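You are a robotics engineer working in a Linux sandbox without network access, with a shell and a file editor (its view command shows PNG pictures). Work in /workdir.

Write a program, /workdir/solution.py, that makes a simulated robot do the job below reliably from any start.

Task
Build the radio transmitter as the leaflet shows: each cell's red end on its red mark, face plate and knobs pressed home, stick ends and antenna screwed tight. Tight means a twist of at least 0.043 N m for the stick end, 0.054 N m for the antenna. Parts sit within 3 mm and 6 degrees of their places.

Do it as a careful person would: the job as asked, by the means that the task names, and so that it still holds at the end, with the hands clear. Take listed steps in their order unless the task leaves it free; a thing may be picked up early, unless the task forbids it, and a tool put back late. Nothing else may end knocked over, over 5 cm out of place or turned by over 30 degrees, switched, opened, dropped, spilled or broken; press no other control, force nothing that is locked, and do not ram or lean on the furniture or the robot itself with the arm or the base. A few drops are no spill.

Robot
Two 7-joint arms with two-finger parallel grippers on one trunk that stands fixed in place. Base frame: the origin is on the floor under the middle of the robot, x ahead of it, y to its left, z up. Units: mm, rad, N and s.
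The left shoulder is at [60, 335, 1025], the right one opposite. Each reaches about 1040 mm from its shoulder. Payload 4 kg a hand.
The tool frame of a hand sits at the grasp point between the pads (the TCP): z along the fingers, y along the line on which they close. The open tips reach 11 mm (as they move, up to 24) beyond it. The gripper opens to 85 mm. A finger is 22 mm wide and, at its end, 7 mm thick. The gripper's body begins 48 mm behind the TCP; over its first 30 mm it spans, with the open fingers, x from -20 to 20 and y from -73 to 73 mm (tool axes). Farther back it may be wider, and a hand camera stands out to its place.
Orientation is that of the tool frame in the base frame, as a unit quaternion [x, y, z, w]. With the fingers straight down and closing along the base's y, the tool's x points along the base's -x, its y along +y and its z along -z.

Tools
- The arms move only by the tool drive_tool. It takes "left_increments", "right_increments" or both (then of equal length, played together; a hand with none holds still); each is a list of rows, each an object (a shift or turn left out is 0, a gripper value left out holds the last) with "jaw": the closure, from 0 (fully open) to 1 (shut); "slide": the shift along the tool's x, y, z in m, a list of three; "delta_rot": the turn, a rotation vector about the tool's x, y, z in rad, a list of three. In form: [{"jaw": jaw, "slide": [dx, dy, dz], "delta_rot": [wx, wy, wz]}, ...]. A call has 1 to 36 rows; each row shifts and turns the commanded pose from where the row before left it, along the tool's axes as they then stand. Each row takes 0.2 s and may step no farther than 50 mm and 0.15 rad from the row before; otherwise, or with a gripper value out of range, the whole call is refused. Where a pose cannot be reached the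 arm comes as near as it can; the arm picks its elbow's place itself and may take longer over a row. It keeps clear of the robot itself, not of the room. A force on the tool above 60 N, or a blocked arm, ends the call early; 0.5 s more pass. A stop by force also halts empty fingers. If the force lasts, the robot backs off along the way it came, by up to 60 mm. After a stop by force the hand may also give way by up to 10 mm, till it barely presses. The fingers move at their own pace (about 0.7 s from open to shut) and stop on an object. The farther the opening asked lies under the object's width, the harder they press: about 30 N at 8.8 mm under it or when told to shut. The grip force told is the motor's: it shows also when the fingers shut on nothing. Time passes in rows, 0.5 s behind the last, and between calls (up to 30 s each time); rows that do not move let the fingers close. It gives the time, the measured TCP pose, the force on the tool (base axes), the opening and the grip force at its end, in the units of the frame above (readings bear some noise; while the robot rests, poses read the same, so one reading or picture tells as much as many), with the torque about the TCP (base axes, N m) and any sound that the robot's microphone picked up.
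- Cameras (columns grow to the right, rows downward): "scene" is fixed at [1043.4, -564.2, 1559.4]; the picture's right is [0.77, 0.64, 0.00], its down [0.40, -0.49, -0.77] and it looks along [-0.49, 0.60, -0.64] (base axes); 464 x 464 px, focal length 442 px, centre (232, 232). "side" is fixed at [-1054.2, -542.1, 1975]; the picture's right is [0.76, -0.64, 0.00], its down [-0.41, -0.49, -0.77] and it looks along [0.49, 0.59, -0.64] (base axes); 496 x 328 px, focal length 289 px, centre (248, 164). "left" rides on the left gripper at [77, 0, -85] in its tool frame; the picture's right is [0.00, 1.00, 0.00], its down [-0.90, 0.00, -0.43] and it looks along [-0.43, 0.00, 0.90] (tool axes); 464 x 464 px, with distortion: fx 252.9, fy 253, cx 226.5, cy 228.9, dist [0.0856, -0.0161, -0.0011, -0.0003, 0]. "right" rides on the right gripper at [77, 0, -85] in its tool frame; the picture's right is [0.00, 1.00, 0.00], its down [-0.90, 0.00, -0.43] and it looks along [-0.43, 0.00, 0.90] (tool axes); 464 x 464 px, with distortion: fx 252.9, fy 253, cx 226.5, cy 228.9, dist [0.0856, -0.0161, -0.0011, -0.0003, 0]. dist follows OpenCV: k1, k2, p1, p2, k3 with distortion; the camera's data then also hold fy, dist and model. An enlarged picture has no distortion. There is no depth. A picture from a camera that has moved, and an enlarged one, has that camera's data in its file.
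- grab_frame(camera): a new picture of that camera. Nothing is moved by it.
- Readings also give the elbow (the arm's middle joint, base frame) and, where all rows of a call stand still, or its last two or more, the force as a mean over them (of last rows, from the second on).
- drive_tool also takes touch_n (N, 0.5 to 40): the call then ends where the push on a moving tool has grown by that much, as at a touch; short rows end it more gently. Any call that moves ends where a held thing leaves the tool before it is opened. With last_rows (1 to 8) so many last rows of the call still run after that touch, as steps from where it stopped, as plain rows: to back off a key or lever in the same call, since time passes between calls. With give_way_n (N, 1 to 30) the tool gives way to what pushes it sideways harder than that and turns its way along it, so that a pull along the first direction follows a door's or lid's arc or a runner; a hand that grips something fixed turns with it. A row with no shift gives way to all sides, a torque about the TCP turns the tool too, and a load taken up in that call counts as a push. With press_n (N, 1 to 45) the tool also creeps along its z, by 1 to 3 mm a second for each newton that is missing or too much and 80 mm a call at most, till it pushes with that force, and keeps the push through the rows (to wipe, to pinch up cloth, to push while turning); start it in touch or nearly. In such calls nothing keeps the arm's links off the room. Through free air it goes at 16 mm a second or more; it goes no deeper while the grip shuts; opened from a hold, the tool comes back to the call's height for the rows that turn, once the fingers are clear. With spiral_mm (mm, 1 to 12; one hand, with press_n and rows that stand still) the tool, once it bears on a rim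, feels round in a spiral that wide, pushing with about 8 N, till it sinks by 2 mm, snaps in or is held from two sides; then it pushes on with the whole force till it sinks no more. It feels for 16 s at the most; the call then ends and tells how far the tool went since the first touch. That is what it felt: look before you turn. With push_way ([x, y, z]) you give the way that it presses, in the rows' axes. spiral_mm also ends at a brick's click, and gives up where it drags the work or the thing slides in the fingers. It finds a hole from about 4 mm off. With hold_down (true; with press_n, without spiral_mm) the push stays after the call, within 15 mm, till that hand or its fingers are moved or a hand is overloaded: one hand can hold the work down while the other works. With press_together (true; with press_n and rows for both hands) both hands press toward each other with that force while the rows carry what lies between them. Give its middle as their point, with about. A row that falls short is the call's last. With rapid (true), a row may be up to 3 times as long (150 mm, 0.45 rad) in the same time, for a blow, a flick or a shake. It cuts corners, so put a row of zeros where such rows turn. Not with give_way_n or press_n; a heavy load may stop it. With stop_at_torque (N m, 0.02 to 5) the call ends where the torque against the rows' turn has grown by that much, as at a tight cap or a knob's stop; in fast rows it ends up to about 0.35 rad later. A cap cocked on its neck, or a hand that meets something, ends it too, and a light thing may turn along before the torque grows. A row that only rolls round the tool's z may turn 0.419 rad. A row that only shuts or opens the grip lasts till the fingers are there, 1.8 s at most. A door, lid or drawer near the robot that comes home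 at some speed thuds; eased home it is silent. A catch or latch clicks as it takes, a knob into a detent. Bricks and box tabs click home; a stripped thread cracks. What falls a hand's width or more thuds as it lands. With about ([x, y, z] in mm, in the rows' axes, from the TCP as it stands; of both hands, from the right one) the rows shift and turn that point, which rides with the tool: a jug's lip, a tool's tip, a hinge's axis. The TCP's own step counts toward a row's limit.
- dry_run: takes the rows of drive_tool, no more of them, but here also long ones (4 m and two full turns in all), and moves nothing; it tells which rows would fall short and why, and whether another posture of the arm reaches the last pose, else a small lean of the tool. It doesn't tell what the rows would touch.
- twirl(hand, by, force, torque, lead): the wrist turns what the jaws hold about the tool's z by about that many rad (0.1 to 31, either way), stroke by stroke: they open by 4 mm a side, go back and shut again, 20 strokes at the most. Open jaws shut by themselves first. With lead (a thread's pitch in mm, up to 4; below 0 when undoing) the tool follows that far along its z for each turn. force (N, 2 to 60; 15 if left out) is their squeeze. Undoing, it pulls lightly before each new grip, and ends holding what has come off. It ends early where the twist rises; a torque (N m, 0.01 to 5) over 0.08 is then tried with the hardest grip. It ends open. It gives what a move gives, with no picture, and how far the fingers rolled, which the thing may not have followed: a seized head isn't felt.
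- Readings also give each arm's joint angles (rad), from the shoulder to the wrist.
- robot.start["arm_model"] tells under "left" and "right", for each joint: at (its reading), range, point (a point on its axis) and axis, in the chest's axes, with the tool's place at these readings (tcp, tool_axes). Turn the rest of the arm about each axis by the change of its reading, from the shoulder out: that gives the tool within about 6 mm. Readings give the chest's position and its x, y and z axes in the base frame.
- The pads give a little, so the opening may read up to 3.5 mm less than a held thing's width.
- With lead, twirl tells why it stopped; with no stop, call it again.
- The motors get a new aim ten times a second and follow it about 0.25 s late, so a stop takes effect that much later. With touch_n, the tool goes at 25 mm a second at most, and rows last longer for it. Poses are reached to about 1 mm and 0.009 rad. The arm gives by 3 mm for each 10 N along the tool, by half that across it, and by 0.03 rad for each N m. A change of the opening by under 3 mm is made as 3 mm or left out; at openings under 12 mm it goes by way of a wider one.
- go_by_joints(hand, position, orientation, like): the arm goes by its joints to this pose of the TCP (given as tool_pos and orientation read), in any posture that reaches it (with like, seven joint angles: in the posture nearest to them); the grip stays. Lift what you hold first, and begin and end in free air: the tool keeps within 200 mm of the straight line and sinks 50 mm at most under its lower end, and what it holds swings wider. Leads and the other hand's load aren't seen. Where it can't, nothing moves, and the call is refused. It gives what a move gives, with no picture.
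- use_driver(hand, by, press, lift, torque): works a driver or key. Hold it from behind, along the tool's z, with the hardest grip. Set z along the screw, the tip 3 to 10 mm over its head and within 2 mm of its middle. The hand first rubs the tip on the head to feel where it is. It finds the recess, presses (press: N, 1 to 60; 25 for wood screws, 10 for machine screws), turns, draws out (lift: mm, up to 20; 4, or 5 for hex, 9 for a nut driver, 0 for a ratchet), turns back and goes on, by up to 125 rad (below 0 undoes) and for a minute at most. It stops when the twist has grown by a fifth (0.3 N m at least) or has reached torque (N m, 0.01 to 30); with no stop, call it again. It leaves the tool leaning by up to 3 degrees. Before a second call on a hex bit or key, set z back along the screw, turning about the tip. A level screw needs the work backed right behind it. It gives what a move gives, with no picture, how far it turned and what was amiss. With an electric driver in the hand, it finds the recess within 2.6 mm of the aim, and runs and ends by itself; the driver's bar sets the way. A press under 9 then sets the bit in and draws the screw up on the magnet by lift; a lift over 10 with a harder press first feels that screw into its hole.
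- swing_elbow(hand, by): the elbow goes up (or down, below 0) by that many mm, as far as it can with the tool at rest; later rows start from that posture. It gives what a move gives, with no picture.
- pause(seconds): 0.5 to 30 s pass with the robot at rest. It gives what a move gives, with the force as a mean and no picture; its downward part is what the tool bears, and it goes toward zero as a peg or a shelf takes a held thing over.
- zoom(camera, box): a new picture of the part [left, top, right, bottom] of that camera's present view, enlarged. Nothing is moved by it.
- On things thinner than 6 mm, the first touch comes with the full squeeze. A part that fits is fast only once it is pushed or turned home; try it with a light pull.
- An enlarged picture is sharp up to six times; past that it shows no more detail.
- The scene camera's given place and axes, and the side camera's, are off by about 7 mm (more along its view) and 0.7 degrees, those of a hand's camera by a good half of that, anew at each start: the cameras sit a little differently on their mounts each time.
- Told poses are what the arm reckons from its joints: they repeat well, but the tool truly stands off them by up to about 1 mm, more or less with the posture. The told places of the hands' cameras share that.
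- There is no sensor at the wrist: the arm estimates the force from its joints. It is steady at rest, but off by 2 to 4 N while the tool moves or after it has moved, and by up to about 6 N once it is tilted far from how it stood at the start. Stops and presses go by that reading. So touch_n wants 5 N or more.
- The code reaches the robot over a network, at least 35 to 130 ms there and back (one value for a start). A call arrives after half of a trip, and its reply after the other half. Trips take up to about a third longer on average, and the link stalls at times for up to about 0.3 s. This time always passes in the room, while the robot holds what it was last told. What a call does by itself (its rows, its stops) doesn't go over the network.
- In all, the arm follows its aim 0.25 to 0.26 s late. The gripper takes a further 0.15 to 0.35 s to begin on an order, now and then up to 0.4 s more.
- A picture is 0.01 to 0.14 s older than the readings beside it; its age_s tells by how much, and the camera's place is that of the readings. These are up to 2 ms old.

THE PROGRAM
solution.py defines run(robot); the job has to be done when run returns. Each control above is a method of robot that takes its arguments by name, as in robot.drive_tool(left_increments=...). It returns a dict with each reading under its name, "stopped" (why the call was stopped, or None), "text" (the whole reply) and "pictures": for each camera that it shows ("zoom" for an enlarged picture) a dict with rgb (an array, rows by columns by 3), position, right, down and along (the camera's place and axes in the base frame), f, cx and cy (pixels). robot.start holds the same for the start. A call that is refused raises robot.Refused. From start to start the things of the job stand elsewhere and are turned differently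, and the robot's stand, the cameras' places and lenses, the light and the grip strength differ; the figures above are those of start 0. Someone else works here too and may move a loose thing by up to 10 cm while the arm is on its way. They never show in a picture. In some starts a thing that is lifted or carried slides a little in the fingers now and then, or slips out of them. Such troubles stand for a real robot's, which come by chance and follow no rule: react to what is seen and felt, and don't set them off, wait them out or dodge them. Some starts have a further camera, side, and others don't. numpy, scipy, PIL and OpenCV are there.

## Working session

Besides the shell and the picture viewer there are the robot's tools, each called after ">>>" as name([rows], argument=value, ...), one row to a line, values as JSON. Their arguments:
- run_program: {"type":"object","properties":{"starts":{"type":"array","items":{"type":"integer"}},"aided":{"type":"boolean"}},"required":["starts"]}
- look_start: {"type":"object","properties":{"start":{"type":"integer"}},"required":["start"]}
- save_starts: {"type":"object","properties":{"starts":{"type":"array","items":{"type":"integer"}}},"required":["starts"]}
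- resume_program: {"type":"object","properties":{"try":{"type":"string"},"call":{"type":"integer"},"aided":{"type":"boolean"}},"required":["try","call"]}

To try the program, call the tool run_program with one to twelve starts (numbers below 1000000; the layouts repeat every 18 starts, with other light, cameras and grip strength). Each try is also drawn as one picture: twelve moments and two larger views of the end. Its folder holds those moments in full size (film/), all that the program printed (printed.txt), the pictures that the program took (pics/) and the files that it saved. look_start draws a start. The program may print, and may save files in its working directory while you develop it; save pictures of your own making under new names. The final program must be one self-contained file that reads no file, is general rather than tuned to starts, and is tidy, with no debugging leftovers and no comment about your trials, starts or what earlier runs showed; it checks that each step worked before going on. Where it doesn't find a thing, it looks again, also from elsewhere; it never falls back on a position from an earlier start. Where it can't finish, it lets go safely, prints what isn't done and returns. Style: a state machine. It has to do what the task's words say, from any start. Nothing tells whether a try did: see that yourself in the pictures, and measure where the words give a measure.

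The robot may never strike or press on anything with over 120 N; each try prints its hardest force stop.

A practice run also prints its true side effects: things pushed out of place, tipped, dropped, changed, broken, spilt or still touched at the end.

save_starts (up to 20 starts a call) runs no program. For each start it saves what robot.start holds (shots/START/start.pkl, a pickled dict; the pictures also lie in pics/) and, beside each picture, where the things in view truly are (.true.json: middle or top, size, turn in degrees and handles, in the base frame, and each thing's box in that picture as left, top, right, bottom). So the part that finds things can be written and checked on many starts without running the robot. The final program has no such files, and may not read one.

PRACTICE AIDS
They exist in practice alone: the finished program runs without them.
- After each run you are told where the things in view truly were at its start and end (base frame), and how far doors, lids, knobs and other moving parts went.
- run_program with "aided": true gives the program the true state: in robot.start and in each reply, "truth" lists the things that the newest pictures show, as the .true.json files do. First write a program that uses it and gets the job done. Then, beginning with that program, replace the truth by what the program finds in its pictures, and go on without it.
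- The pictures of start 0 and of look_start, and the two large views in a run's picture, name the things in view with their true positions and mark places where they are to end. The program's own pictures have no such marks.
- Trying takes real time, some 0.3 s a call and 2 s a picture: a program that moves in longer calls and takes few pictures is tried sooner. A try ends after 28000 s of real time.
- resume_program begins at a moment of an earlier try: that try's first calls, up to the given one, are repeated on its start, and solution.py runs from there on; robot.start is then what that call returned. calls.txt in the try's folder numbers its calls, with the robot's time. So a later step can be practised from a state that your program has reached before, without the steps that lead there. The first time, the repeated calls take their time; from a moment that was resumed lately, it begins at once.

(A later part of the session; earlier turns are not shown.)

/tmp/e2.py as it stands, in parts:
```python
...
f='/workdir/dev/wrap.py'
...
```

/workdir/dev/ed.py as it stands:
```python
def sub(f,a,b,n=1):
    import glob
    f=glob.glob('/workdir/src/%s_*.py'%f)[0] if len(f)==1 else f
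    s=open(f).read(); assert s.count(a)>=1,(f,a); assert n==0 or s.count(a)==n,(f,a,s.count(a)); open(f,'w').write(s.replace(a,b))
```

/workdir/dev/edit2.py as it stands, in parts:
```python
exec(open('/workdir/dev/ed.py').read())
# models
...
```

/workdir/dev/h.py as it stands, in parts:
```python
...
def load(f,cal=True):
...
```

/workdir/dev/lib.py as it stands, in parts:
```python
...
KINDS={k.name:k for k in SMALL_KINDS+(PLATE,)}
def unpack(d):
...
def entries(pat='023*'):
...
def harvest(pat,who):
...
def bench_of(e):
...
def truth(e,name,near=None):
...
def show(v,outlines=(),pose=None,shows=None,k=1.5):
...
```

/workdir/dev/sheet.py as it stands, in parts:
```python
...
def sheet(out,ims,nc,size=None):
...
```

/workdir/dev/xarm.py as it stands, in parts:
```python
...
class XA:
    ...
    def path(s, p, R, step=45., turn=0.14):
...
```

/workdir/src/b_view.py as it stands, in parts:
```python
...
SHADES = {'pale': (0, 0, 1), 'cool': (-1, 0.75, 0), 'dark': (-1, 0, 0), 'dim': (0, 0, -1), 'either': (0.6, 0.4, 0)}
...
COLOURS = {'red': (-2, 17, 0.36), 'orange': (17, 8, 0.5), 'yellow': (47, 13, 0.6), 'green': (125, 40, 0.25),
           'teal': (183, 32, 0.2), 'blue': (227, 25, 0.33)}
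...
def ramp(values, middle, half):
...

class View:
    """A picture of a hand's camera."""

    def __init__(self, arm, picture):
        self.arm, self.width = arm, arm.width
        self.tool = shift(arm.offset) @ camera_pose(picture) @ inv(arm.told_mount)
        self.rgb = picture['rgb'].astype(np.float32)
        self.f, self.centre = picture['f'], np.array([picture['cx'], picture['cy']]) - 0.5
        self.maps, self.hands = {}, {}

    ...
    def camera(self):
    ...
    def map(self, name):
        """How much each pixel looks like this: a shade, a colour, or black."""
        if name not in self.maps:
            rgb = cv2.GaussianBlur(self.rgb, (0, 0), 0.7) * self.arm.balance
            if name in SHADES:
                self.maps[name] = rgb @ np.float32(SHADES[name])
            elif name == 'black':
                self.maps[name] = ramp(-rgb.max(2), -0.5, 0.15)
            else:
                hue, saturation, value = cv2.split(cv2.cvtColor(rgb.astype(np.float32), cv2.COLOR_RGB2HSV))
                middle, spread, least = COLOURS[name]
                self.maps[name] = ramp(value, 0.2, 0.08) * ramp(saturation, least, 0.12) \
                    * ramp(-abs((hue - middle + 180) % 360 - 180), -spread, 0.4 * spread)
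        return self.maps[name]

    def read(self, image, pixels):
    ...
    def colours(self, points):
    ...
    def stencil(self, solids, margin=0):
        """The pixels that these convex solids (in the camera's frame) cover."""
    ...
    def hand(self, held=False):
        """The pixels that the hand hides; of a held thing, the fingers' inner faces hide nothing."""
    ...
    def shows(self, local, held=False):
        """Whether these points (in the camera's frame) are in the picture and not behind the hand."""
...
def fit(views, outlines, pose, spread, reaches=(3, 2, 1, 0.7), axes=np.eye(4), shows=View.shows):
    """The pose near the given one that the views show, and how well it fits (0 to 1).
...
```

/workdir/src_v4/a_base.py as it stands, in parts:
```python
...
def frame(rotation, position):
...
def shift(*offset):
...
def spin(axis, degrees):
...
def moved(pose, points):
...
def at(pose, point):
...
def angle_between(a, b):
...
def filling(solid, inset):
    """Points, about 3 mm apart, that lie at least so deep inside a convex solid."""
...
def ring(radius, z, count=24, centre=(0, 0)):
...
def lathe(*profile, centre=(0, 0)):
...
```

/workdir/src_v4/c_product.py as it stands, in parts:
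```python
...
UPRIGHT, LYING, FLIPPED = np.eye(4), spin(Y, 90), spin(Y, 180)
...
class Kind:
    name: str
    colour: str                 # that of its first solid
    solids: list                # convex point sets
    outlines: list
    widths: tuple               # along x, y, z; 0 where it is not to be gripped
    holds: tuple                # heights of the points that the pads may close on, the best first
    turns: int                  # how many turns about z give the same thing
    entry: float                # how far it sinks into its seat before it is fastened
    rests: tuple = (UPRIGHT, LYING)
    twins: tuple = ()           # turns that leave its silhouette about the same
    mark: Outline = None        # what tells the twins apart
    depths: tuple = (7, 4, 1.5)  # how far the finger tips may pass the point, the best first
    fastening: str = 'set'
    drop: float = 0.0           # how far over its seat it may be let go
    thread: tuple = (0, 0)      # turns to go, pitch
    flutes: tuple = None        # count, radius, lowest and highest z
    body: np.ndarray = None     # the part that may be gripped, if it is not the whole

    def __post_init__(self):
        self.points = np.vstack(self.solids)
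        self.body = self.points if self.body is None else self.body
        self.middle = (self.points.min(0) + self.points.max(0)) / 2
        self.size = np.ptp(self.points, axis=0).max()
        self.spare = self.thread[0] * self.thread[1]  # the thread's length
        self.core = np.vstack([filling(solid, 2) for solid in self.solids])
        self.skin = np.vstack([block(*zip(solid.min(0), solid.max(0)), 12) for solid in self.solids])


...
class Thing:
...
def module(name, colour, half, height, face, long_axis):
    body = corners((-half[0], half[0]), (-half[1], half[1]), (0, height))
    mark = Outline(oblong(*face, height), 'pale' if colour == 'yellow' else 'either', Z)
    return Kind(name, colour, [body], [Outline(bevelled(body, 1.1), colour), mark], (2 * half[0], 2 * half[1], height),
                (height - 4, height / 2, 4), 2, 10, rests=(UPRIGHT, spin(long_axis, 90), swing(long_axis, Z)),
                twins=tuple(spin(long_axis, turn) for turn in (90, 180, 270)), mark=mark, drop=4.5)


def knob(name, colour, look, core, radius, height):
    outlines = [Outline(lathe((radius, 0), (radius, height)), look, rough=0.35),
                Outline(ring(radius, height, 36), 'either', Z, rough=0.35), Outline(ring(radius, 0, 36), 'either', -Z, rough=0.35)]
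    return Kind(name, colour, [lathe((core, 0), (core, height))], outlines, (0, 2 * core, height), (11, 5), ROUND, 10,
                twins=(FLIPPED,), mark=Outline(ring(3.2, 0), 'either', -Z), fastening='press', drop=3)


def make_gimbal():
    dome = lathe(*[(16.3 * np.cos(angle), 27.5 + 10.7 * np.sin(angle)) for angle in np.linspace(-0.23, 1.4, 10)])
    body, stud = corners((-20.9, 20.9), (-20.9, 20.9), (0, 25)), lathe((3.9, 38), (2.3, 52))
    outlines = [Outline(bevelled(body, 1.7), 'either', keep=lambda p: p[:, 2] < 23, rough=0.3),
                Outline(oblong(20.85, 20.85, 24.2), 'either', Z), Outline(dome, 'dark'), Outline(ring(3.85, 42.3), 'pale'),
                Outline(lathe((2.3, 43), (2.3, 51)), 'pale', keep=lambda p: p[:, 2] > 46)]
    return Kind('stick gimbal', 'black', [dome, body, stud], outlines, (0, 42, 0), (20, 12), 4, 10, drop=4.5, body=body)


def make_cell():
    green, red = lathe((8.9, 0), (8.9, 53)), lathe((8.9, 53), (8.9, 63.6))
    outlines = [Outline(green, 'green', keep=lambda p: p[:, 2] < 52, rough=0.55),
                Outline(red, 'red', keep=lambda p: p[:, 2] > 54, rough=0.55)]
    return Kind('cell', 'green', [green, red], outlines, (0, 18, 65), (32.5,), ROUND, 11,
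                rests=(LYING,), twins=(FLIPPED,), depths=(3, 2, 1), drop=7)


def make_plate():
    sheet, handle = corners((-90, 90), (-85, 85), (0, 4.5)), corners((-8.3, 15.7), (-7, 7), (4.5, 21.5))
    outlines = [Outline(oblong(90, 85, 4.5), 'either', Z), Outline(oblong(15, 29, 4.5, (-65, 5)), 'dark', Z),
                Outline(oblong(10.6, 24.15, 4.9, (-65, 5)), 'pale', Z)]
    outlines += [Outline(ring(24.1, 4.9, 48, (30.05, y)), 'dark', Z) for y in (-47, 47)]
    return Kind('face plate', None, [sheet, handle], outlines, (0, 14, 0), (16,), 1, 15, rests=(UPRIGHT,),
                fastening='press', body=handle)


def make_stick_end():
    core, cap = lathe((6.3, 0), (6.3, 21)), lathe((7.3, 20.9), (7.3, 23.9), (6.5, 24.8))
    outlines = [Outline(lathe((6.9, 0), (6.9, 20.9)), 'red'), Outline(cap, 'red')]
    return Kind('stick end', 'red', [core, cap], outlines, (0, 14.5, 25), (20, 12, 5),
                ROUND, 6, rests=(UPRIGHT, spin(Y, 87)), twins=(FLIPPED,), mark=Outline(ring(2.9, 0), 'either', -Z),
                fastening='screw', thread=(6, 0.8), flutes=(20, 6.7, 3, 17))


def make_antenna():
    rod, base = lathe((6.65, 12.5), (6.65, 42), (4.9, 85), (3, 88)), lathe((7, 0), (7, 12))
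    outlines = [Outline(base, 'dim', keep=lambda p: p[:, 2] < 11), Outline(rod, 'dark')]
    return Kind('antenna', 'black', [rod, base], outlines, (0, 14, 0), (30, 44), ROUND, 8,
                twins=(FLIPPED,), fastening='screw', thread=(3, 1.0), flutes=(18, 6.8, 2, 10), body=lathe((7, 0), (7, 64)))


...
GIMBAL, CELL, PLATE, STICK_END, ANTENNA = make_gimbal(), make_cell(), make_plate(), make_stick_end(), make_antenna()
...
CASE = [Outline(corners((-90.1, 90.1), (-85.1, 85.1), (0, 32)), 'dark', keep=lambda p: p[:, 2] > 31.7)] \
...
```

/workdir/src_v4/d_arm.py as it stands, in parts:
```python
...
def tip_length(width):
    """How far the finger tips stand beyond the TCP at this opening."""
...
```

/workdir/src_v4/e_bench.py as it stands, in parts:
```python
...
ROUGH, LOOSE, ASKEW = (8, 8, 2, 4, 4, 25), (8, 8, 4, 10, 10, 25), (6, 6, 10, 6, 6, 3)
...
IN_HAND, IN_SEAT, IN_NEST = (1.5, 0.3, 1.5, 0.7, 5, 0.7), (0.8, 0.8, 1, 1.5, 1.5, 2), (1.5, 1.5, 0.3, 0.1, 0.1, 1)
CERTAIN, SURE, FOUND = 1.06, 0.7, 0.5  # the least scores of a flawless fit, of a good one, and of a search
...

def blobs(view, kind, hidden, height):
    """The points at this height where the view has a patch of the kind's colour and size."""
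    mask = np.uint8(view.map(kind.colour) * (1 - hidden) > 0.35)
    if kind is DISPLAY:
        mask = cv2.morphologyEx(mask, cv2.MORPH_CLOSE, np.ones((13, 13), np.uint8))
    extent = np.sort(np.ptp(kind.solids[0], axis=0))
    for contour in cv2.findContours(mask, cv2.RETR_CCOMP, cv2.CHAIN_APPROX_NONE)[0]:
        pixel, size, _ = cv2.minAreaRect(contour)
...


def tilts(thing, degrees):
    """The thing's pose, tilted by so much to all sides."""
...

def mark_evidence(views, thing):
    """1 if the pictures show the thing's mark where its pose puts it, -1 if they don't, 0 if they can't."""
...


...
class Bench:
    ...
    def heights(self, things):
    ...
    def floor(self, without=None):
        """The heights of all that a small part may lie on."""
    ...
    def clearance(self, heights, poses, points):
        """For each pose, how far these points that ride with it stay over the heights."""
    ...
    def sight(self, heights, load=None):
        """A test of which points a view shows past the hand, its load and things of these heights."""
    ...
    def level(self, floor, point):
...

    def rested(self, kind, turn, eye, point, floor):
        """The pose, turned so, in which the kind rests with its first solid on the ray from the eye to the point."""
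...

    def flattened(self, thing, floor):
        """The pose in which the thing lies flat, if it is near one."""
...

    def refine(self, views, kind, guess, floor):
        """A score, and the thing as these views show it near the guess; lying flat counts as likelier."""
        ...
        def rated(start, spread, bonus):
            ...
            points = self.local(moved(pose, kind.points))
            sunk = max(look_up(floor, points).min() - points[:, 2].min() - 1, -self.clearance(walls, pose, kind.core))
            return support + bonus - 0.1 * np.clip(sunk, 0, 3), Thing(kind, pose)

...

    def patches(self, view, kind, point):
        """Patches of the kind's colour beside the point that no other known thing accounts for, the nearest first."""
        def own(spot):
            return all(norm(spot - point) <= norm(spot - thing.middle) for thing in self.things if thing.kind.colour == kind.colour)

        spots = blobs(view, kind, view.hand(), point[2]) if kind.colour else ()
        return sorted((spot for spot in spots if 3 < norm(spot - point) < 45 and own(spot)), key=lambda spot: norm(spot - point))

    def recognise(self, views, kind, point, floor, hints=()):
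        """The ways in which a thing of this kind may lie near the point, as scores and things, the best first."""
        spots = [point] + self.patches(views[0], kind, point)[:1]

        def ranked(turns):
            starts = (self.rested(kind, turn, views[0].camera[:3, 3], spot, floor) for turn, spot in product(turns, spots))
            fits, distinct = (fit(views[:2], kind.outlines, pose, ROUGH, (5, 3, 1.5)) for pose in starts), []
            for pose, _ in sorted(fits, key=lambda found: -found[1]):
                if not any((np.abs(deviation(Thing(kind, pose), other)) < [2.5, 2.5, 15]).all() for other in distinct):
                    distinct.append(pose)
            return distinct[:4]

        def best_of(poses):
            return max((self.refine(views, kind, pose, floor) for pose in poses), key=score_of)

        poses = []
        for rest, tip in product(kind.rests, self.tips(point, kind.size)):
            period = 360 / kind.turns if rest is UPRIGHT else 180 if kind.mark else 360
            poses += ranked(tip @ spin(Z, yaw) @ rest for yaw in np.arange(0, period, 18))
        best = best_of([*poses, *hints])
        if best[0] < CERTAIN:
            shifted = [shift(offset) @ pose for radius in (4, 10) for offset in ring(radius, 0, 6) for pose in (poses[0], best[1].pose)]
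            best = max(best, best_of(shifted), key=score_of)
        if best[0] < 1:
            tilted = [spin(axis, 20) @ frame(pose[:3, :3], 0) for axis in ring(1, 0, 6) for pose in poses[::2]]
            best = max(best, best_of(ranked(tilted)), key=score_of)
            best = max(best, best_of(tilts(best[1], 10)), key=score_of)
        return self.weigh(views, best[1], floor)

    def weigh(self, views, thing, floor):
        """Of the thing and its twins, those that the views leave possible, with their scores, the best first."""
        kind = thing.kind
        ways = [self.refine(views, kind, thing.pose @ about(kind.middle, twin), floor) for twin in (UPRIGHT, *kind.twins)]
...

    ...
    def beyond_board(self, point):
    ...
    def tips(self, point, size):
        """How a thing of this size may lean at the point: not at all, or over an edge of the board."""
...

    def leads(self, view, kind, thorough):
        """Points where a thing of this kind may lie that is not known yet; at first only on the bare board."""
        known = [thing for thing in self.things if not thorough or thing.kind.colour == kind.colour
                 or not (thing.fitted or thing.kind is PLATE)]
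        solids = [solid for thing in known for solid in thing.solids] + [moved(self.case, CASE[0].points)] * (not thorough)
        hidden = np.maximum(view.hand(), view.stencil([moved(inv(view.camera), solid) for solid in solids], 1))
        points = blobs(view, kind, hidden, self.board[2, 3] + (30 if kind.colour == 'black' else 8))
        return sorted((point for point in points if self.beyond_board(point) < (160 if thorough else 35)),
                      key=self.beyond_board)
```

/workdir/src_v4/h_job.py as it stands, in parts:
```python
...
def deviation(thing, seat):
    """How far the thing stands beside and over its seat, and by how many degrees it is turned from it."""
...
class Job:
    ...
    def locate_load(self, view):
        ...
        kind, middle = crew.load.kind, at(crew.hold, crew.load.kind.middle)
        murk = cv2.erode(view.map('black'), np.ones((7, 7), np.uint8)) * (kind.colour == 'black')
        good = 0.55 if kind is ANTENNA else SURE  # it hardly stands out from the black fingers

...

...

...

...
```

View /workdir/v/a.png

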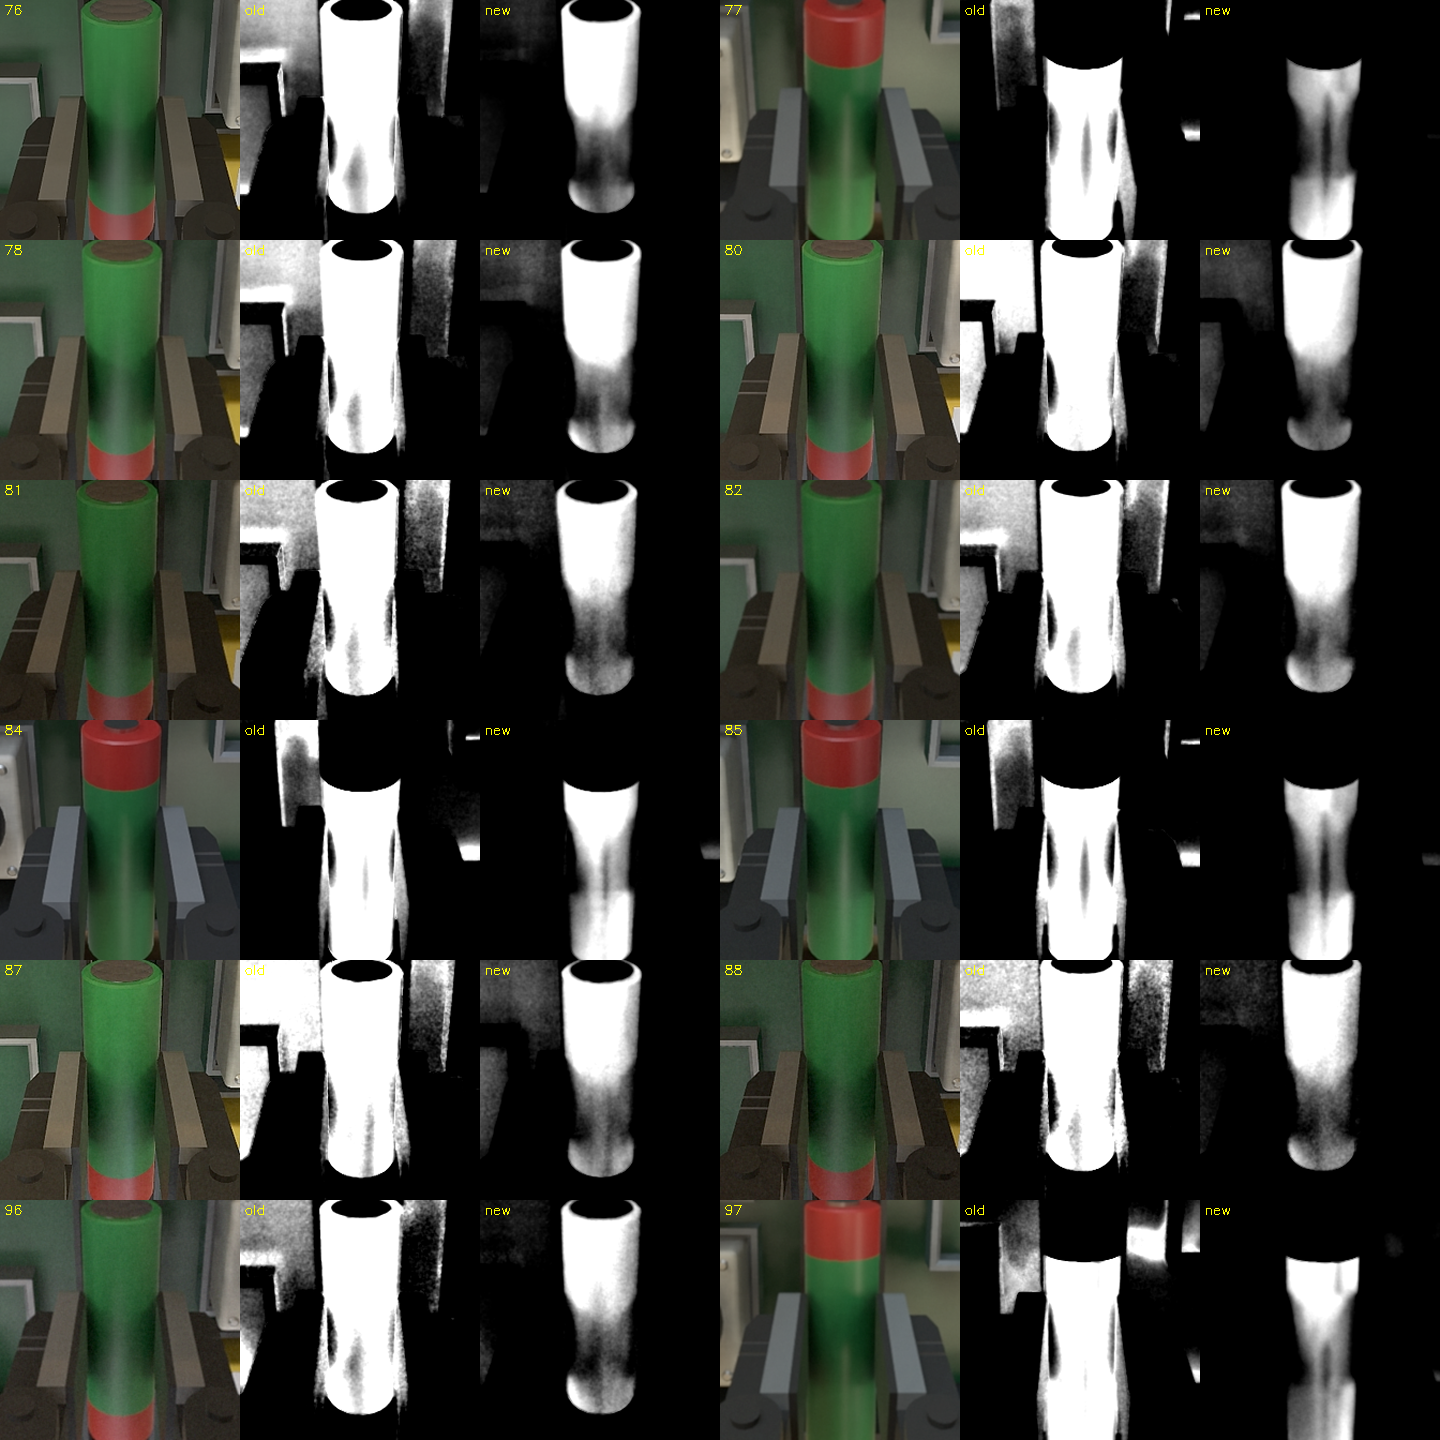

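```bash
cd /workdir; cat > dev/t49.py <<'EOF'
exec(open('/workdir/dev/lib.py').read())
import re,os
cachef='/workdir/bench/cell_hand.pkl'
if not os.path.exists(cachef):
  out=[]
  for d in sorted(glob.glob('/workdir/runs/025*'))+sorted(glob.glob('/workdir/runs/027*')):
    log=open(d+'/log.txt').read(); name=d.split('/')[-1]
    es=list(harvest(name,'inspect')) if name.startswith('027') else list(entries('i'+name))
    arms={v['side']:v for e in es for v in e['views']}
    ns=[int(x) for x in re.findall(r'(?:INSERT|SET_DOWN) #(\d+) t\d+ cell',log)]
    if not ns: continue
    with open(d+'/rec.pkl','rb') as f:
        st=pickle.load(f)
        for i in range(max(ns)):
            nm,r=pickle.load(f)
            if nm=='zoom': last=r
            if nm=='drive_tool' and not isinstance(r,str): side='left' if r['left_grasp_force']>5 else 'right'; w=r[side+'_width']
            if i+1 in ns and side in arms:
                p=last['pictures']['zoom']; out.append(dict(arms[side],rgb=p['rgb'],tool=np.eye(4),f=p['f'],centre=np.array([p['cx'],p['cy']])-0.5,width=w,run=name))
  pickle.dump(out,open(cachef,'wb'))
R=[]
for d in pickle.load(open(cachef,'rb')):
    v=unpack(d); sh=lambda _,l:v.shows(l,True)
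    starts=[shift(0,0,tip_length(18)-3)@spin(Y,s*90+l)@shift(0,0,-32.5) for s in(1,-1) for l in(-26,-13,0,13,26)]
    p=max((fit([v],CELL.outlines,s,IN_HAND,shows=sh) for s in starts),key=lambda f:f[1])[0]
    rgb=cv2.GaussianBlur(v.rgb,(0,0),0.7)*v.arm.balance; h,s,val=cv2.split(cv2.cvtColor(rgb.astype(np.float32),cv2.COLOR_RGB2HSV))
    old=v.map('green'); row=[]; 
    for m in (old,old*ramp(s*val,0.3,0.15),old*ramp(s*val,0.25,0.2),old*ramp(s*val,0.25,0.25),old*ramp(s*val,0.2,0.12)):
        v.maps['green']=m; q,sup=fit([v],CELL.outlines,shift(1,0,0.7)@p,IN_HAND,shows=sh); row+=[sup,*(at(q,CELL.middle)-at(p,CELL.middle))[[0,2]]]
    R.append(row)
R=np.array(R); print(len(R)); print(np.percentile(R,[0,10,50,90,100],axis=0))
EOF
python dev/t49.py
```

```text
14
[[ 0.66 -1.82 -1.02  0.64 -2.07  0.01  0.66 -1.81 -0.08  0.69 -1.77 -0.21  0.7  -1.75 -0.2 ]
 [ 0.67 -0.06 -0.69  0.65 -0.55  0.14  0.69 -0.33 -0.04  0.72 -0.24 -0.1   0.72 -0.23 -0.12]
 [ 0.78  0.22 -0.37  0.68 -0.44  0.53  0.74 -0.19  0.23  0.76 -0.1   0.11  0.76 -0.14  0.06]
 [ 0.83  0.39  0.17  0.71  0.11  0.8   0.76  0.13  0.49  0.78  0.16  0.4   0.79  0.15  0.37]
 [ 0.88  0.43  0.83  0.74  0.13  1.17  0.76  0.19  0.79  0.79  0.2   0.73  0.8   0.21  0.74]]
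```

```bash
cd /workdir; python - <<'EOF'
exec(open('/workdir/dev/ed.py').read())
sub('b','''        """How much each pixel looks like this: a shade, a colour, or black."""
        if name not in self.maps:
            rgb = cv2.GaussianBlur(self.rgb, (0, 0), 0.7) * self.arm.balance
            if name in SHADES:
                self.maps[name] = rgb @ np.float32(SHADES[name])
            elif name == 'black':
                self.maps[name] = ramp(-rgb.max(2), -0.5, 0.15)
            else:
                hue, saturation, value = cv2.split(cv2.cvtColor(rgb.astype(np.float32), cv2.COLOR_RGB2HSV))
                middle, spread, least = COLOURS[name]
                self.maps[name] = ramp(value, 0.2, 0.08) * ramp(saturation, least, 0.12) \\
                    * ramp(-abs((hue - middle + 180) % 360 - 180), -spread, 0.4 * spread)
        return self.maps[name]
''','''        if name not in self.maps:
            self.maps[name] = likeness(cv2.GaussianBlur(self.rgb, (0, 0), 0.7) * self.arm.balance, name)
        return self.maps[name]
''')
sub('b','''class View:
''','''def likeness(rgb, name):
    """How much each pixel looks like this shade or colour."""
    if name in SHADES:
        return rgb @ np.float32(SHADES[name])
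    hue, saturation, value = cv2.split(cv2.cvtColor(rgb.astype(np.float32), cv2.COLOR_RGB2HSV))
    if name == 'black':
        return ramp(-value, -0.5, 0.15)
    if name == 'white':
        return ramp(value, 1.4, 0.2) * ramp(-saturation, -0.22, 0.08)
    middle, spread, least = COLOURS[name]
    vivid = ramp(value * saturation, 0.28, 0.22) if name == 'green' else 1  # the case's floor is a dull green
    return vivid * ramp(value, 0.2, 0.08) * ramp(saturation, least, 0.12) \\
        * ramp(-abs((hue - middle + 180) % 360 - 180), -spread, 0.4 * spread)


class View:
''')
sub('c',"    colour: str                 # that of its first solid\n","    colours: tuple              # those of its first solids\n")
sub('c',"return Kind(name, colour, [body],","return Kind(name, (colour,), [body],")
sub('c',"return Kind(name, colour, [lathe(","return Kind(name, (colour,), [lathe(")
sub('c',"Kind('stick gimbal', 'black',","Kind('stick gimbal', ('black', 'white'),")
sub('c',"Kind('cell', 'green',","Kind('cell', ('green', 'red'),")
sub('c',"Kind('face plate', None,","Kind('face plate', (),")
sub('c',"Kind('stick end', 'red',","Kind('stick end', ('red',),")
sub('c',"Kind('antenna', 'black',","Kind('antenna', ('black',),")
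sub('h',"(kind.colour == 'black')","('black' in kind.colours)")
sub('e','''def blobs(view, kind, hidden, height):
    """The points at this height where the view has a patch of the kind's colour and size."""
    mask = np.uint8(view.map(kind.colour) * (1 - hidden) > 0.35)
''','''def blobs(view, kind, part, hidden, height):
    """The points at this height where the view has a patch of the colour and size of this part of the kind."""
    mask = np.uint8(view.map(kind.colours[part]) * (1 - hidden) > 0.35)
''')
sub('e',"extent = np.sort(np.ptp(kind.solids[0], axis=0))","extent = np.sort(np.ptp(kind.solids[part], axis=0))")
s=open('/workdir/src/e_bench.py').read()
a=s.index('    def rested('); b=s.index('    def flattened(')
s=s[:a]+'''    def intrusion(self, heights, kind, pose):
        """How far a thing at about this pose would have to be raised to come clear of the heights."""
        return -self.clearance(heights, np.array([shift(offset) @ pose for offset in (0 * Z, *ring(2.5, 0, 6))]), kind.core).max()

    def rested(self, kind, turn, part, eye, point, floor):
        """Poses, turned so, with this part on the ray from the eye to the point: on the floor, and on what is near."""
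        points, centre = moved(turn, kind.points), at(turn, kind.solids[part].mean(0))

        def on_ray(height):
            return eye + (point - eye) * (height - eye[2]) / (point - eye)[2]

        for _ in range(2):
            point = on_ray(self.level(floor, point) + centre[2] - points[:, 2].min())
        lift = self.intrusion(floor, kind, shift(point - centre) @ turn) + 2
        return [shift(on_ray(point[2] + rise) - centre) @ turn for rise in (0, min(lift, 16))[:1 + (lift > 4)]]

'''+s[b:]
a=s.index('    def patches('); b=s.index('    def weigh(')
s=s[:a]+'''    def patches(self, view, kind, point):
        """The parts of the kind, each with the nearest patch of its colour that no other known thing accounts for."""
        for part, colour in enumerate(kind.colours):
            rivals = [thing.middle for thing in self.things if colour in thing.kind.colours]
            spots = [spot for spot in blobs(view, kind, part, view.hand(), point[2])
                     if norm(spot - point) <= min([45, *(norm(spot - rival) for rival in rivals)])]
            if spots:
                yield part, min(spots, key=lambda spot: norm(spot - point))

    def recognise(self, views, kind, point, floor, hints=()):
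        """The ways in which a thing of this kind may lie near the point, as scores and things, the best first."""
        eye, spots = views[0].camera[:3, 3], list(self.patches(views[0], kind, point))
        spots += [(0, point)] * all(norm(spot - point) > 3 for _, spot in spots)

        def ranked(turns, spots):
            starts = (pose for turn, (part, spot) in product(turns, spots) for pose in self.rested(kind, turn, part, eye, spot, floor))
            fits, distinct = (fit(views[:2], kind.outlines, pose, ROUGH, (5, 3, 1.5)) for pose in starts), []
            for pose, _ in sorted(fits, key=lambda found: -found[1]):
                if not any((np.abs(deviation(Thing(kind, pose), other)) < [2.5, 2.5, 15]).all() for other in distinct):
                    distinct.append(pose)
            return distinct[:4]

        def best_of(poses):
            return max((self.refine(views, kind, pose, floor) for pose in poses), key=score_of)

        poses = []
        for rest, tip in product(kind.rests, self.tips(point, kind.size)):
            period = 360 / kind.turns if rest is UPRIGHT else 180 if kind.mark else 360
            poses += ranked((tip @ spin(Z, yaw) @ rest for yaw in np.arange(0, period, 18)), spots)
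        best = best_of([*poses, *hints])
        if best[0] < CERTAIN:
            shifted = [shift(offset) @ pose for radius in (4, 10) for offset in ring(radius, 0, 6) for pose in (poses[0], best[1].pose)]
            best = max(best, best_of(shifted), key=score_of)
        if best[0] < 1:
            tilted = [spin(axis, 20) @ frame(pose[:3, :3], 0) for axis in ring(1, 0, 6) for pose in poses[::2]]
            best = max(best, best_of(ranked(tilted, spots)), key=score_of)
        if best[0] < 0.85 and kind is not PLATE:
            best = max(best, best_of(ranked(attitudes(kind), spots[:1] + [(0, at(best[1].pose, kind.solids[0].mean(0)))])), key=score_of)
        if best[0] < 1:
            best = max(best, best_of(tilts(best[1], 10)), key=score_of)
        return self.weigh(views, best[1], floor)

'''+s[b:]
a=s.index('    def leads(')
s=s[:a]+'''    def leads(self, view, kind, thorough):
        """Points where a thing of this kind may lie that is not known yet; at first only on the bare board."""
        points = []
        for part, colour in enumerate(kind.colours[:1 + thorough]):
            known = [thing for thing in self.things if not thorough or colour in thing.kind.colours
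                     or not (thing.fitted or thing.kind is PLATE)]
            solids = [solid for thing in known for solid in thing.solids] + [moved(self.case, CASE[0].points)] * (not thorough)
            hidden = np.maximum(view.hand(), view.stencil([moved(inv(view.camera), solid) for solid in solids], 1))
            points = [*blobs(view, kind, part, hidden, self.board[2, 3] + (30 if 'black' in kind.colours else 8)), *points]
        return sorted((point for point in points if self.beyond_board(point) < (160 if thorough else 35)),
                      key=self.beyond_board)

'''
s=s.replace('''def mark_evidence(''','''def attitudes(kind):
    """Turns, some 25 degrees apart, that cover all the ways in which a thing of this kind may lean."""
    return [spin(Z, yaw) @ spin(Y, tilt) @ spin(Z, roll) for tilt in range(15, 91 if kind.mark else 141, 25)
            for yaw in np.arange(0, 360, 25 / np.sin(np.radians(tilt))) for roll in np.arange(0, 360 / kind.turns, 23)]


def mark_evidence(''')
s=s.replace("-self.clearance(walls, pose, kind.core))","self.intrusion(walls, kind, pose))")
open('/workdir/src/e_bench.py','w').write(s)
EOF
grep -n "\.colour\b" src/*.py dev/wrap.py; python dev/t46.py '027*' inspect gimbal 40 b > v/o1.txt & python dev/t46.py '027_start9[89]' lead gimbal 45; wait; cat v/o1.txt
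```

```text
98 42 stick gimbal | old 0.58*0.40 t90/16 d21.9 | new 0.69*0.62 t90/16 d15.2
98 48 stick gimbal | old 0.72*0.38 t115/0 d3.3 | new 1.14*0.51 t0/0 d1.9
98 49 stick gimbal | old 0.95*1.00 t16/16 d0.9 | new 0.95*1.00 t16/16 d0.9
98 82 stick gimbal | old 0.51*0.38 t90/16 d20.8 | new 0.96*0.54 t90/16 d18.2
98 92 stick gimbal | old 0.95*1.00 t16/16 d0.9 | new 0.95*1.00 t16/16 d0.9
98 270 stick gimbal | old 0.41*0.42 t0/0 d94.8 | new 0.95*0.43 t114/0 d80.7
98 287 stick gimbal | old 0.83*1.00 t92/90 d1.5 | new 0.90*1.00 t90/90 d5.5
98 337 stick gimbal | old 0.42*0.93 t10/0 d58.7 | new 0.65*0.89 t146/0 d38.0
98 352 stick gimbal | old 0.81*1.00 t92/90 d1.5 | new 0.89*1.00 t90/90 d5.5
98 362 stick gimbal | old 0.43*1.00 t77/90 d40.7 | new 0.48*0.84 t96/90 d8.0
98 373 stick gimbal | old 0.38*0.99 t20/90 d72.6 | new 0.74*1.00 t137/90 d57.9
98 383 stick gimbal | old 0.42*0.58 t60/90 d97.8 | new 0.70*0.68 t115/90 d36.1
98 397 stick gimbal | old 0.37*1.00 t84/90 d51.6 | new 0.66*1.00 t129/90 d54.0
98 413 stick gimbal | old 0.34*0.55 t90/0 d33.9 | new 0.17*0.64 t105/0 d26.3
Still running in the background as job /tmp/bash_jobs.1000/970f00bcc3ee (pid 11272).
```

```bash
cd /workdir; kill -- -$(cat /tmp/bash_jobs.1000/970f00bcc3ee/pid); cat v/o1.txt; python - <<'EOF'
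exec(open('/workdir/dev/ed.py').read())
sub('b',"ramp(value, 1.4, 0.2) * ramp(-saturation, -0.22, 0.08)","ramp(value, 1.25, 0.45) * ramp(-saturation, -0.26, 0.08)")
sub('c',"        self.core = np.vstack([filling(solid, 2) for solid in self.solids])\n","        self.cores = [filling(solid, 2) for solid in self.solids]\n        self.core = np.vstack(self.cores)\n")
sub('e','''def mark_evidence(''','''def tint(views, kind, pose, shows):
    """How much the kind's second part, if that has a colour, looks like it where the pictures show it."""
    values = []
    for view in views if kind.colours[1:] else ():
        to_camera = inv(view.camera) @ pose
        points = moved(to_camera, kind.cores[1])
        pixels, cover = view.pixels(points), view.stencil([moved(to_camera, kind.solids[0])])
        values += list(view.read(view.map(kind.colours[1]), pixels[shows(view, points) & (view.read(cover, pixels) < 0.5)]))
    return np.nanmean(values) if values else 1


def mark_evidence(''')
EOF
cat > dev/t50.py <<'EOF'
exec(open('/workdir/dev/lib.py').read())
import itertools
T={}
for e in itertools.chain(harvest('027*','inspect'),harvest('027*','lead'),entries('i025*'),entries('i026*')):
    kind=KINDS[e['kind']]
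    if len(kind.colours)<2: continue
    b,_=bench_of(e); views=[unpack(v) for v in e['views']]; s,p=e['res'][0]; t=truth(e,kind.name,at(p,kind.middle))
    ok=bool(t) and norm(t['centre']-at(p,kind.middle))<4 and s>0.7
    me=[x for x in b.things if x.kind is kind and norm(x.middle-at(p,kind.middle))<10]
    v=tint(views,kind,p,b.sight(b.floor(me[0] if me else None)))
    T.setdefault((kind.name,ok),[]).append(v)
    if ok and v<0.4 or (not ok and v>0.3 and s>0.55): print(e['run'],e['call'],kind.name,ok,'%.2f tint %.2f'%(s,v))
for k,v in T.items(): print(k,len(v),np.percentile(v,[0,5,25,50,75,95,100]))
EOF
python dev/t50.py
```

```text
92 124 stick gimbal | old 0.96*1.00 t16/16 d1.2 | new 0.96*1.00 t16/16 d1.2
92 193 stick gimbal | old 0.48*1.00 t111/90 d2.9 | new 0.66*1.00 t92/90 d1.9
92 463 stick gimbal | old 0.82*1.00 t60/60 d1.0 | new 0.82*1.00 t60/60 d1.0
92 593 stick gimbal | old 0.78*1.00 t60/60 d1.0 | new 0.80*1.00 t143/60 d5.0
92 625 stick gimbal | old 0.86*1.00 t58/58 d2.0 | new 0.86*1.00 t58/58 d2.0
92 654 stick gimbal | old 0.78*1.00 t15/15 d0.2 | new 0.78*1.00 t15/15 d0.2
95 89 stick gimbal | old 0.99*1.00 t20/21 d1.1 | new 0.99*1.00 t20/21 d1.1
95 171 stick gimbal | old 0.94*1.00 t44/44 d1.6 | new 0.94*1.00 t44/44 d1.6
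96 225 stick gimbal | old 0.98*1.00 t20/21 d0.4 | new 0.98*1.00 t20/21 d0.4
97 195 stick gimbal | old 0.97*1.00 t25/26 d1.1 | new 0.97*1.00 t25/26 d1.1
98 153 stick gimbal | old 0.95*1.00 t16/16 d1.4 | new 0.95*1.00 t16/16 d1.4
98 174 stick gimbal | old 0.95*1.00 t15/16 d1.2 | new 0.95*1.00 t15/16 d1.2
98 291 stick gimbal | old 0.65*1.00 t90/90 d1.1 | new 0.73*1.00 t91/90 d1.3
99 135 stick gimbal | old 0.95*1.00 t15/16 d0.8 | new 0.95*1.00 t15/16 d0.8
99 310 stick gimbal | old 0.93*1.00 t90/90 d0.7 | new 1.03*1.00 t90/90 d0.7
99 335 stick gimbal | old 0.87*1.00 t90/90 d1.0 | new 0.87*1.00 t90/90 d1.0
time 529
027_start97 325 cell False 0.84 tint 0.97
027_start97 335 cell False 0.84 tint 0.79
027_start97 345 cell False 0.65 tint 1.00
027_start98 291 stick gimbal False 0.65 tint 0.91
027_start92 43 stick gimbal False 0.60 tint 0.59
027_start92 82 stick gimbal False 0.65 tint 0.59
027_start92 176 stick gimbal False 0.69 tint 0.51
027_start92 247 stick gimbal False 0.60 tint 0.64
027_start92 252 stick gimbal False 0.60 tint 1.00
027_start92 287 stick gimbal False 0.56 tint 0.55
027_start92 396 stick gimbal False 0.59 tint 0.32
027_start92 434 stick gimbal False 0.61 tint 0.60
027_start92 444 stick gimbal False 0.57 tint 0.67
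027_start92 451 stick gimbal False 0.63 tint 0.54
027_start92 521 stick gimbal False 0.56 tint 0.62
027_start92 561 stick gimbal False 0.59 tint 0.46
027_start95 48 cell False 1.10 tint 1.00
027_start95 57 stick gimbal False 0.57 tint 0.39
027_start95 113 cell False 1.11 tint 1.00
027_start95 141 stick gimbal False 0.63 tint 0.64
027_start95 149 stick gimbal False 0.59 tint 0.78
027_start95 258 cell False 1.07 tint 1.00
027_start96 142 stick gimbal False 0.65 tint 1.00
027_start96 143 stick gimbal False 0.61 tint 0.88
027_start96 290 cell False 0.64 tint 1.00
027_start96 304 cell False 0.60 tint 1.00
027_start96 305 cell False 0.71 tint 1.00
027_start96 308 cell False 0.65 tint 1.00
027_start96 382 cell False 0.61 tint 1.00
027_start96 396 cell False 0.62 tint 1.00
027_start96 397 cell False 0.71 tint 1.00
027_start96 400 cell False 0.66 tint 1.00
027_start96 437 cell False 0.61 tint 1.00
027_start96 438 cell False 0.65 tint 1.00
027_start96 452 cell False 0.61 tint 1.00
027_start96 453 cell False 0.60 tint 1.00
027_start96 456 cell False 0.62 tint 1.00
027_start96 495 cell False 0.61 tint 1.00
027_start96 509 cell False 0.60 tint 1.00
027_start96 510 cell False 0.63 tint 1.00
027_start96 525 cell False 0.63 tint 1.00
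027_start96 551 cell False 0.62 tint 1.00
027_start96 552 cell False 0.63 tint 1.00
027_start96 565 cell False 0.60 tint 1.00
027_start96 566 cell False 0.71 tint 1.00
027_start96 569 cell False 0.69 tint 1.00
027_start97 188 stick gimbal False 0.55 tint 0.70
027_start97 312 cell False 0.61 tint 1.00
027_start97 321 cell False 0.89 tint 0.98
027_start97 377 cell False 0.62 tint 1.00
027_start97 387 cell False 1.00 tint 0.97
027_start98 42 stick gimbal False 0.58 tint 0.93
027_start98 261 stick gimbal False 1.00 tint 1.00
027_start98 268 stick gimbal False 0.57 tint 0.44
027_start98 327 stick gimbal False 0.92 tint 1.00
027_start98 347 stick gimbal False 0.63 tint 0.71
027_start98 375 stick gimbal False 0.55 tint 0.96
027_start98 393 stick gimbal False 0.58 tint 0.50
027_start98 402 stick gimbal False 0.60 tint 0.44
027_start98 462 stick gimbal False 0.57 tint 0.32
027_start98 478 stick gimbal False 0.59 tint 0.62
027_start98 515 stick gimbal False 0.56 tint 0.49
027_start98 559 stick gimbal False 0.86 tint 1.00
027_start98 583 stick gimbal False 0.58 tint 0.31
027_start99 208 stick gimbal False 0.60 tint 0.43
027_start99 235 stick gimbal False 0.56 tint 0.91
027_start99 253 stick gimbal False 0.59 tint 0.57
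027_start99 254 stick gimbal False 0.61 tint 0.48
027_start99 256 stick gimbal False 0.55 tint 0.99
027_start99 263 stick gimbal False 0.57 tint 0.40
027_start99 266 stick gimbal False 0.64 tint 0.47
('stick gimbal', np.True_) 100 [0.49 0.62 0.76 0.87 0.92 0.97 1.  ]
('stick gimbal', np.False_) 581 [0.   0.   0.   0.08 0.4  0.71 1.  ]
('cell', np.True_) 91 [0.92 0.93 1.   1.   1.   1.   1.  ]
('cell', np.False_) 79 [0. 0. 0. 1. 1. 1. 1.]
```

```bash
cd /workdir; python - <<'EOF'
exec(open('/workdir/dev/ed.py').read())
sub('e',"return np.nanmean(values) if values else 1","return np.nanmean(values) if values else 0.25 if kind.colours[1:] else 1")
sub('e',"return support + bonus - 0.1 * np.clip(sunk, 0, 3), Thing(kind, pose)","return support + bonus - 0.1 * np.clip(sunk, 0, 3) - 0.6 * max(0.5 - tint(views, kind, pose, shows), 0), Thing(kind, pose)")
sub('e','''        if best[0] < 0.85 and kind is not PLATE:
            best = max(best, best_of(ranked(attitudes(kind), spots[:1] + [(0, at(best[1].pose, kind.solids[0].mean(0)))])), key=score_of)
''','''        if best[0] < 0.85 and patches and patches[-1][0] == len(kind.colours) - 1:
            best = max(best, best_of(ranked(attitudes(kind), patches[-1:])), key=score_of)
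''')
sub('e','''        eye, spots = views[0].camera[:3, 3], list(self.patches(views[0], kind, point))
        spots += [(0, point)] * all(norm(spot - point) > 3 for _, spot in spots)
''','''        eye, patches = views[0].camera[:3, 3], list(self.patches(views[0], kind, point))
        spots = patches + [(0, point)] * all(norm(spot - point) > 3 for _, spot in patches)
''')
EOF
cat > dev/t51.py <<'EOF'
# t51.py RUN:who:call ... : recognise again and draw
exec(open('/workdir/dev/lib.py').read())
import time; ims=[]
for spec in sys.argv[1:]:
  pat,who,call=spec.split(':')
  for e in harvest('*'+pat,who):
    if e['call']!=int(call): continue
    b,_=bench_of(e); kind=KINDS[e['kind']]; views=[unpack(v) for v in e['views']]
    if who=='lead': point,floor,hints=e['point'],b.floor(),[]
    else:
        point=at(e['start'],kind.middle); me=min((x for x in b.things if x.kind is kind),key=lambda x:norm(x.middle-point)); floor=b.floor(me); point=me.middle; hints=[me.pose]
    t0=time.time(); s,th=b.recognise(views,kind,point,floor,hints)[0]; p=th.pose; t=truth(e,kind.name,th.middle)
    sh=b.sight(floor); sup=fit(views,kind.outlines,p,LOOSE,shows=sh)[1]
    print(spec,'%.2f sup %.2f intr %.1f tint %.2f t%.0f/%s'%(s,sup,b.intrusion(b.heights([]),kind,p),tint(views,kind,p,sh),angle_between(p[:3,2],Z),t and t['tilt']),t and th.middle-t['centre'],'%.0fs'%(time.time()-t0),flush=True)
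    for v in views: ims.append(('%s %.2f'%(spec,s),show(v,kind.outlines,p,sh)))
n=len(ims); nc=2 if n<=4 else 3 if n<=9 else 4 if n<=16 else 5
sheet('/workdir/v/a.png',ims[:25],min(nc,n),min(696,1500//nc))
EOF
python dev/t51.py start92:inspect:193 start92:inspect:593 start98:inspect:291 start99:lead:252 start92:lead:177 start92:lead:189
```

```text
start92:inspect:193 0.66 sup 0.81 intr -0.1 tint 0.97 t92/90 [ 1.35 -0.76 -1.13] 21s
start92:inspect:593 0.78 sup 0.77 intr -5.7 tint 0.74 t149/60 [ 0.85 -2.21 -7.03] 41s
start98:inspect:291 0.75 sup 0.77 intr -1.4 tint 0.91 t90/90 [ 0.07 -0.18 -1.09] 20s
start99:lead:252 0.70 sup 0.57 intr -13.4 tint 0.69 t96/90 [-2.71  1.75  8.33] 22s
start92:lead:177 0.61 sup 0.84 intr -1.9 tint 0.12 t120/90 [15.11 -7.45  5.64] 19s
start92:lead:189 0.70 sup 0.65 intr -10.4 tint 0.43 t133/90 [ 18.42 -11.97   6.51] 18s
```

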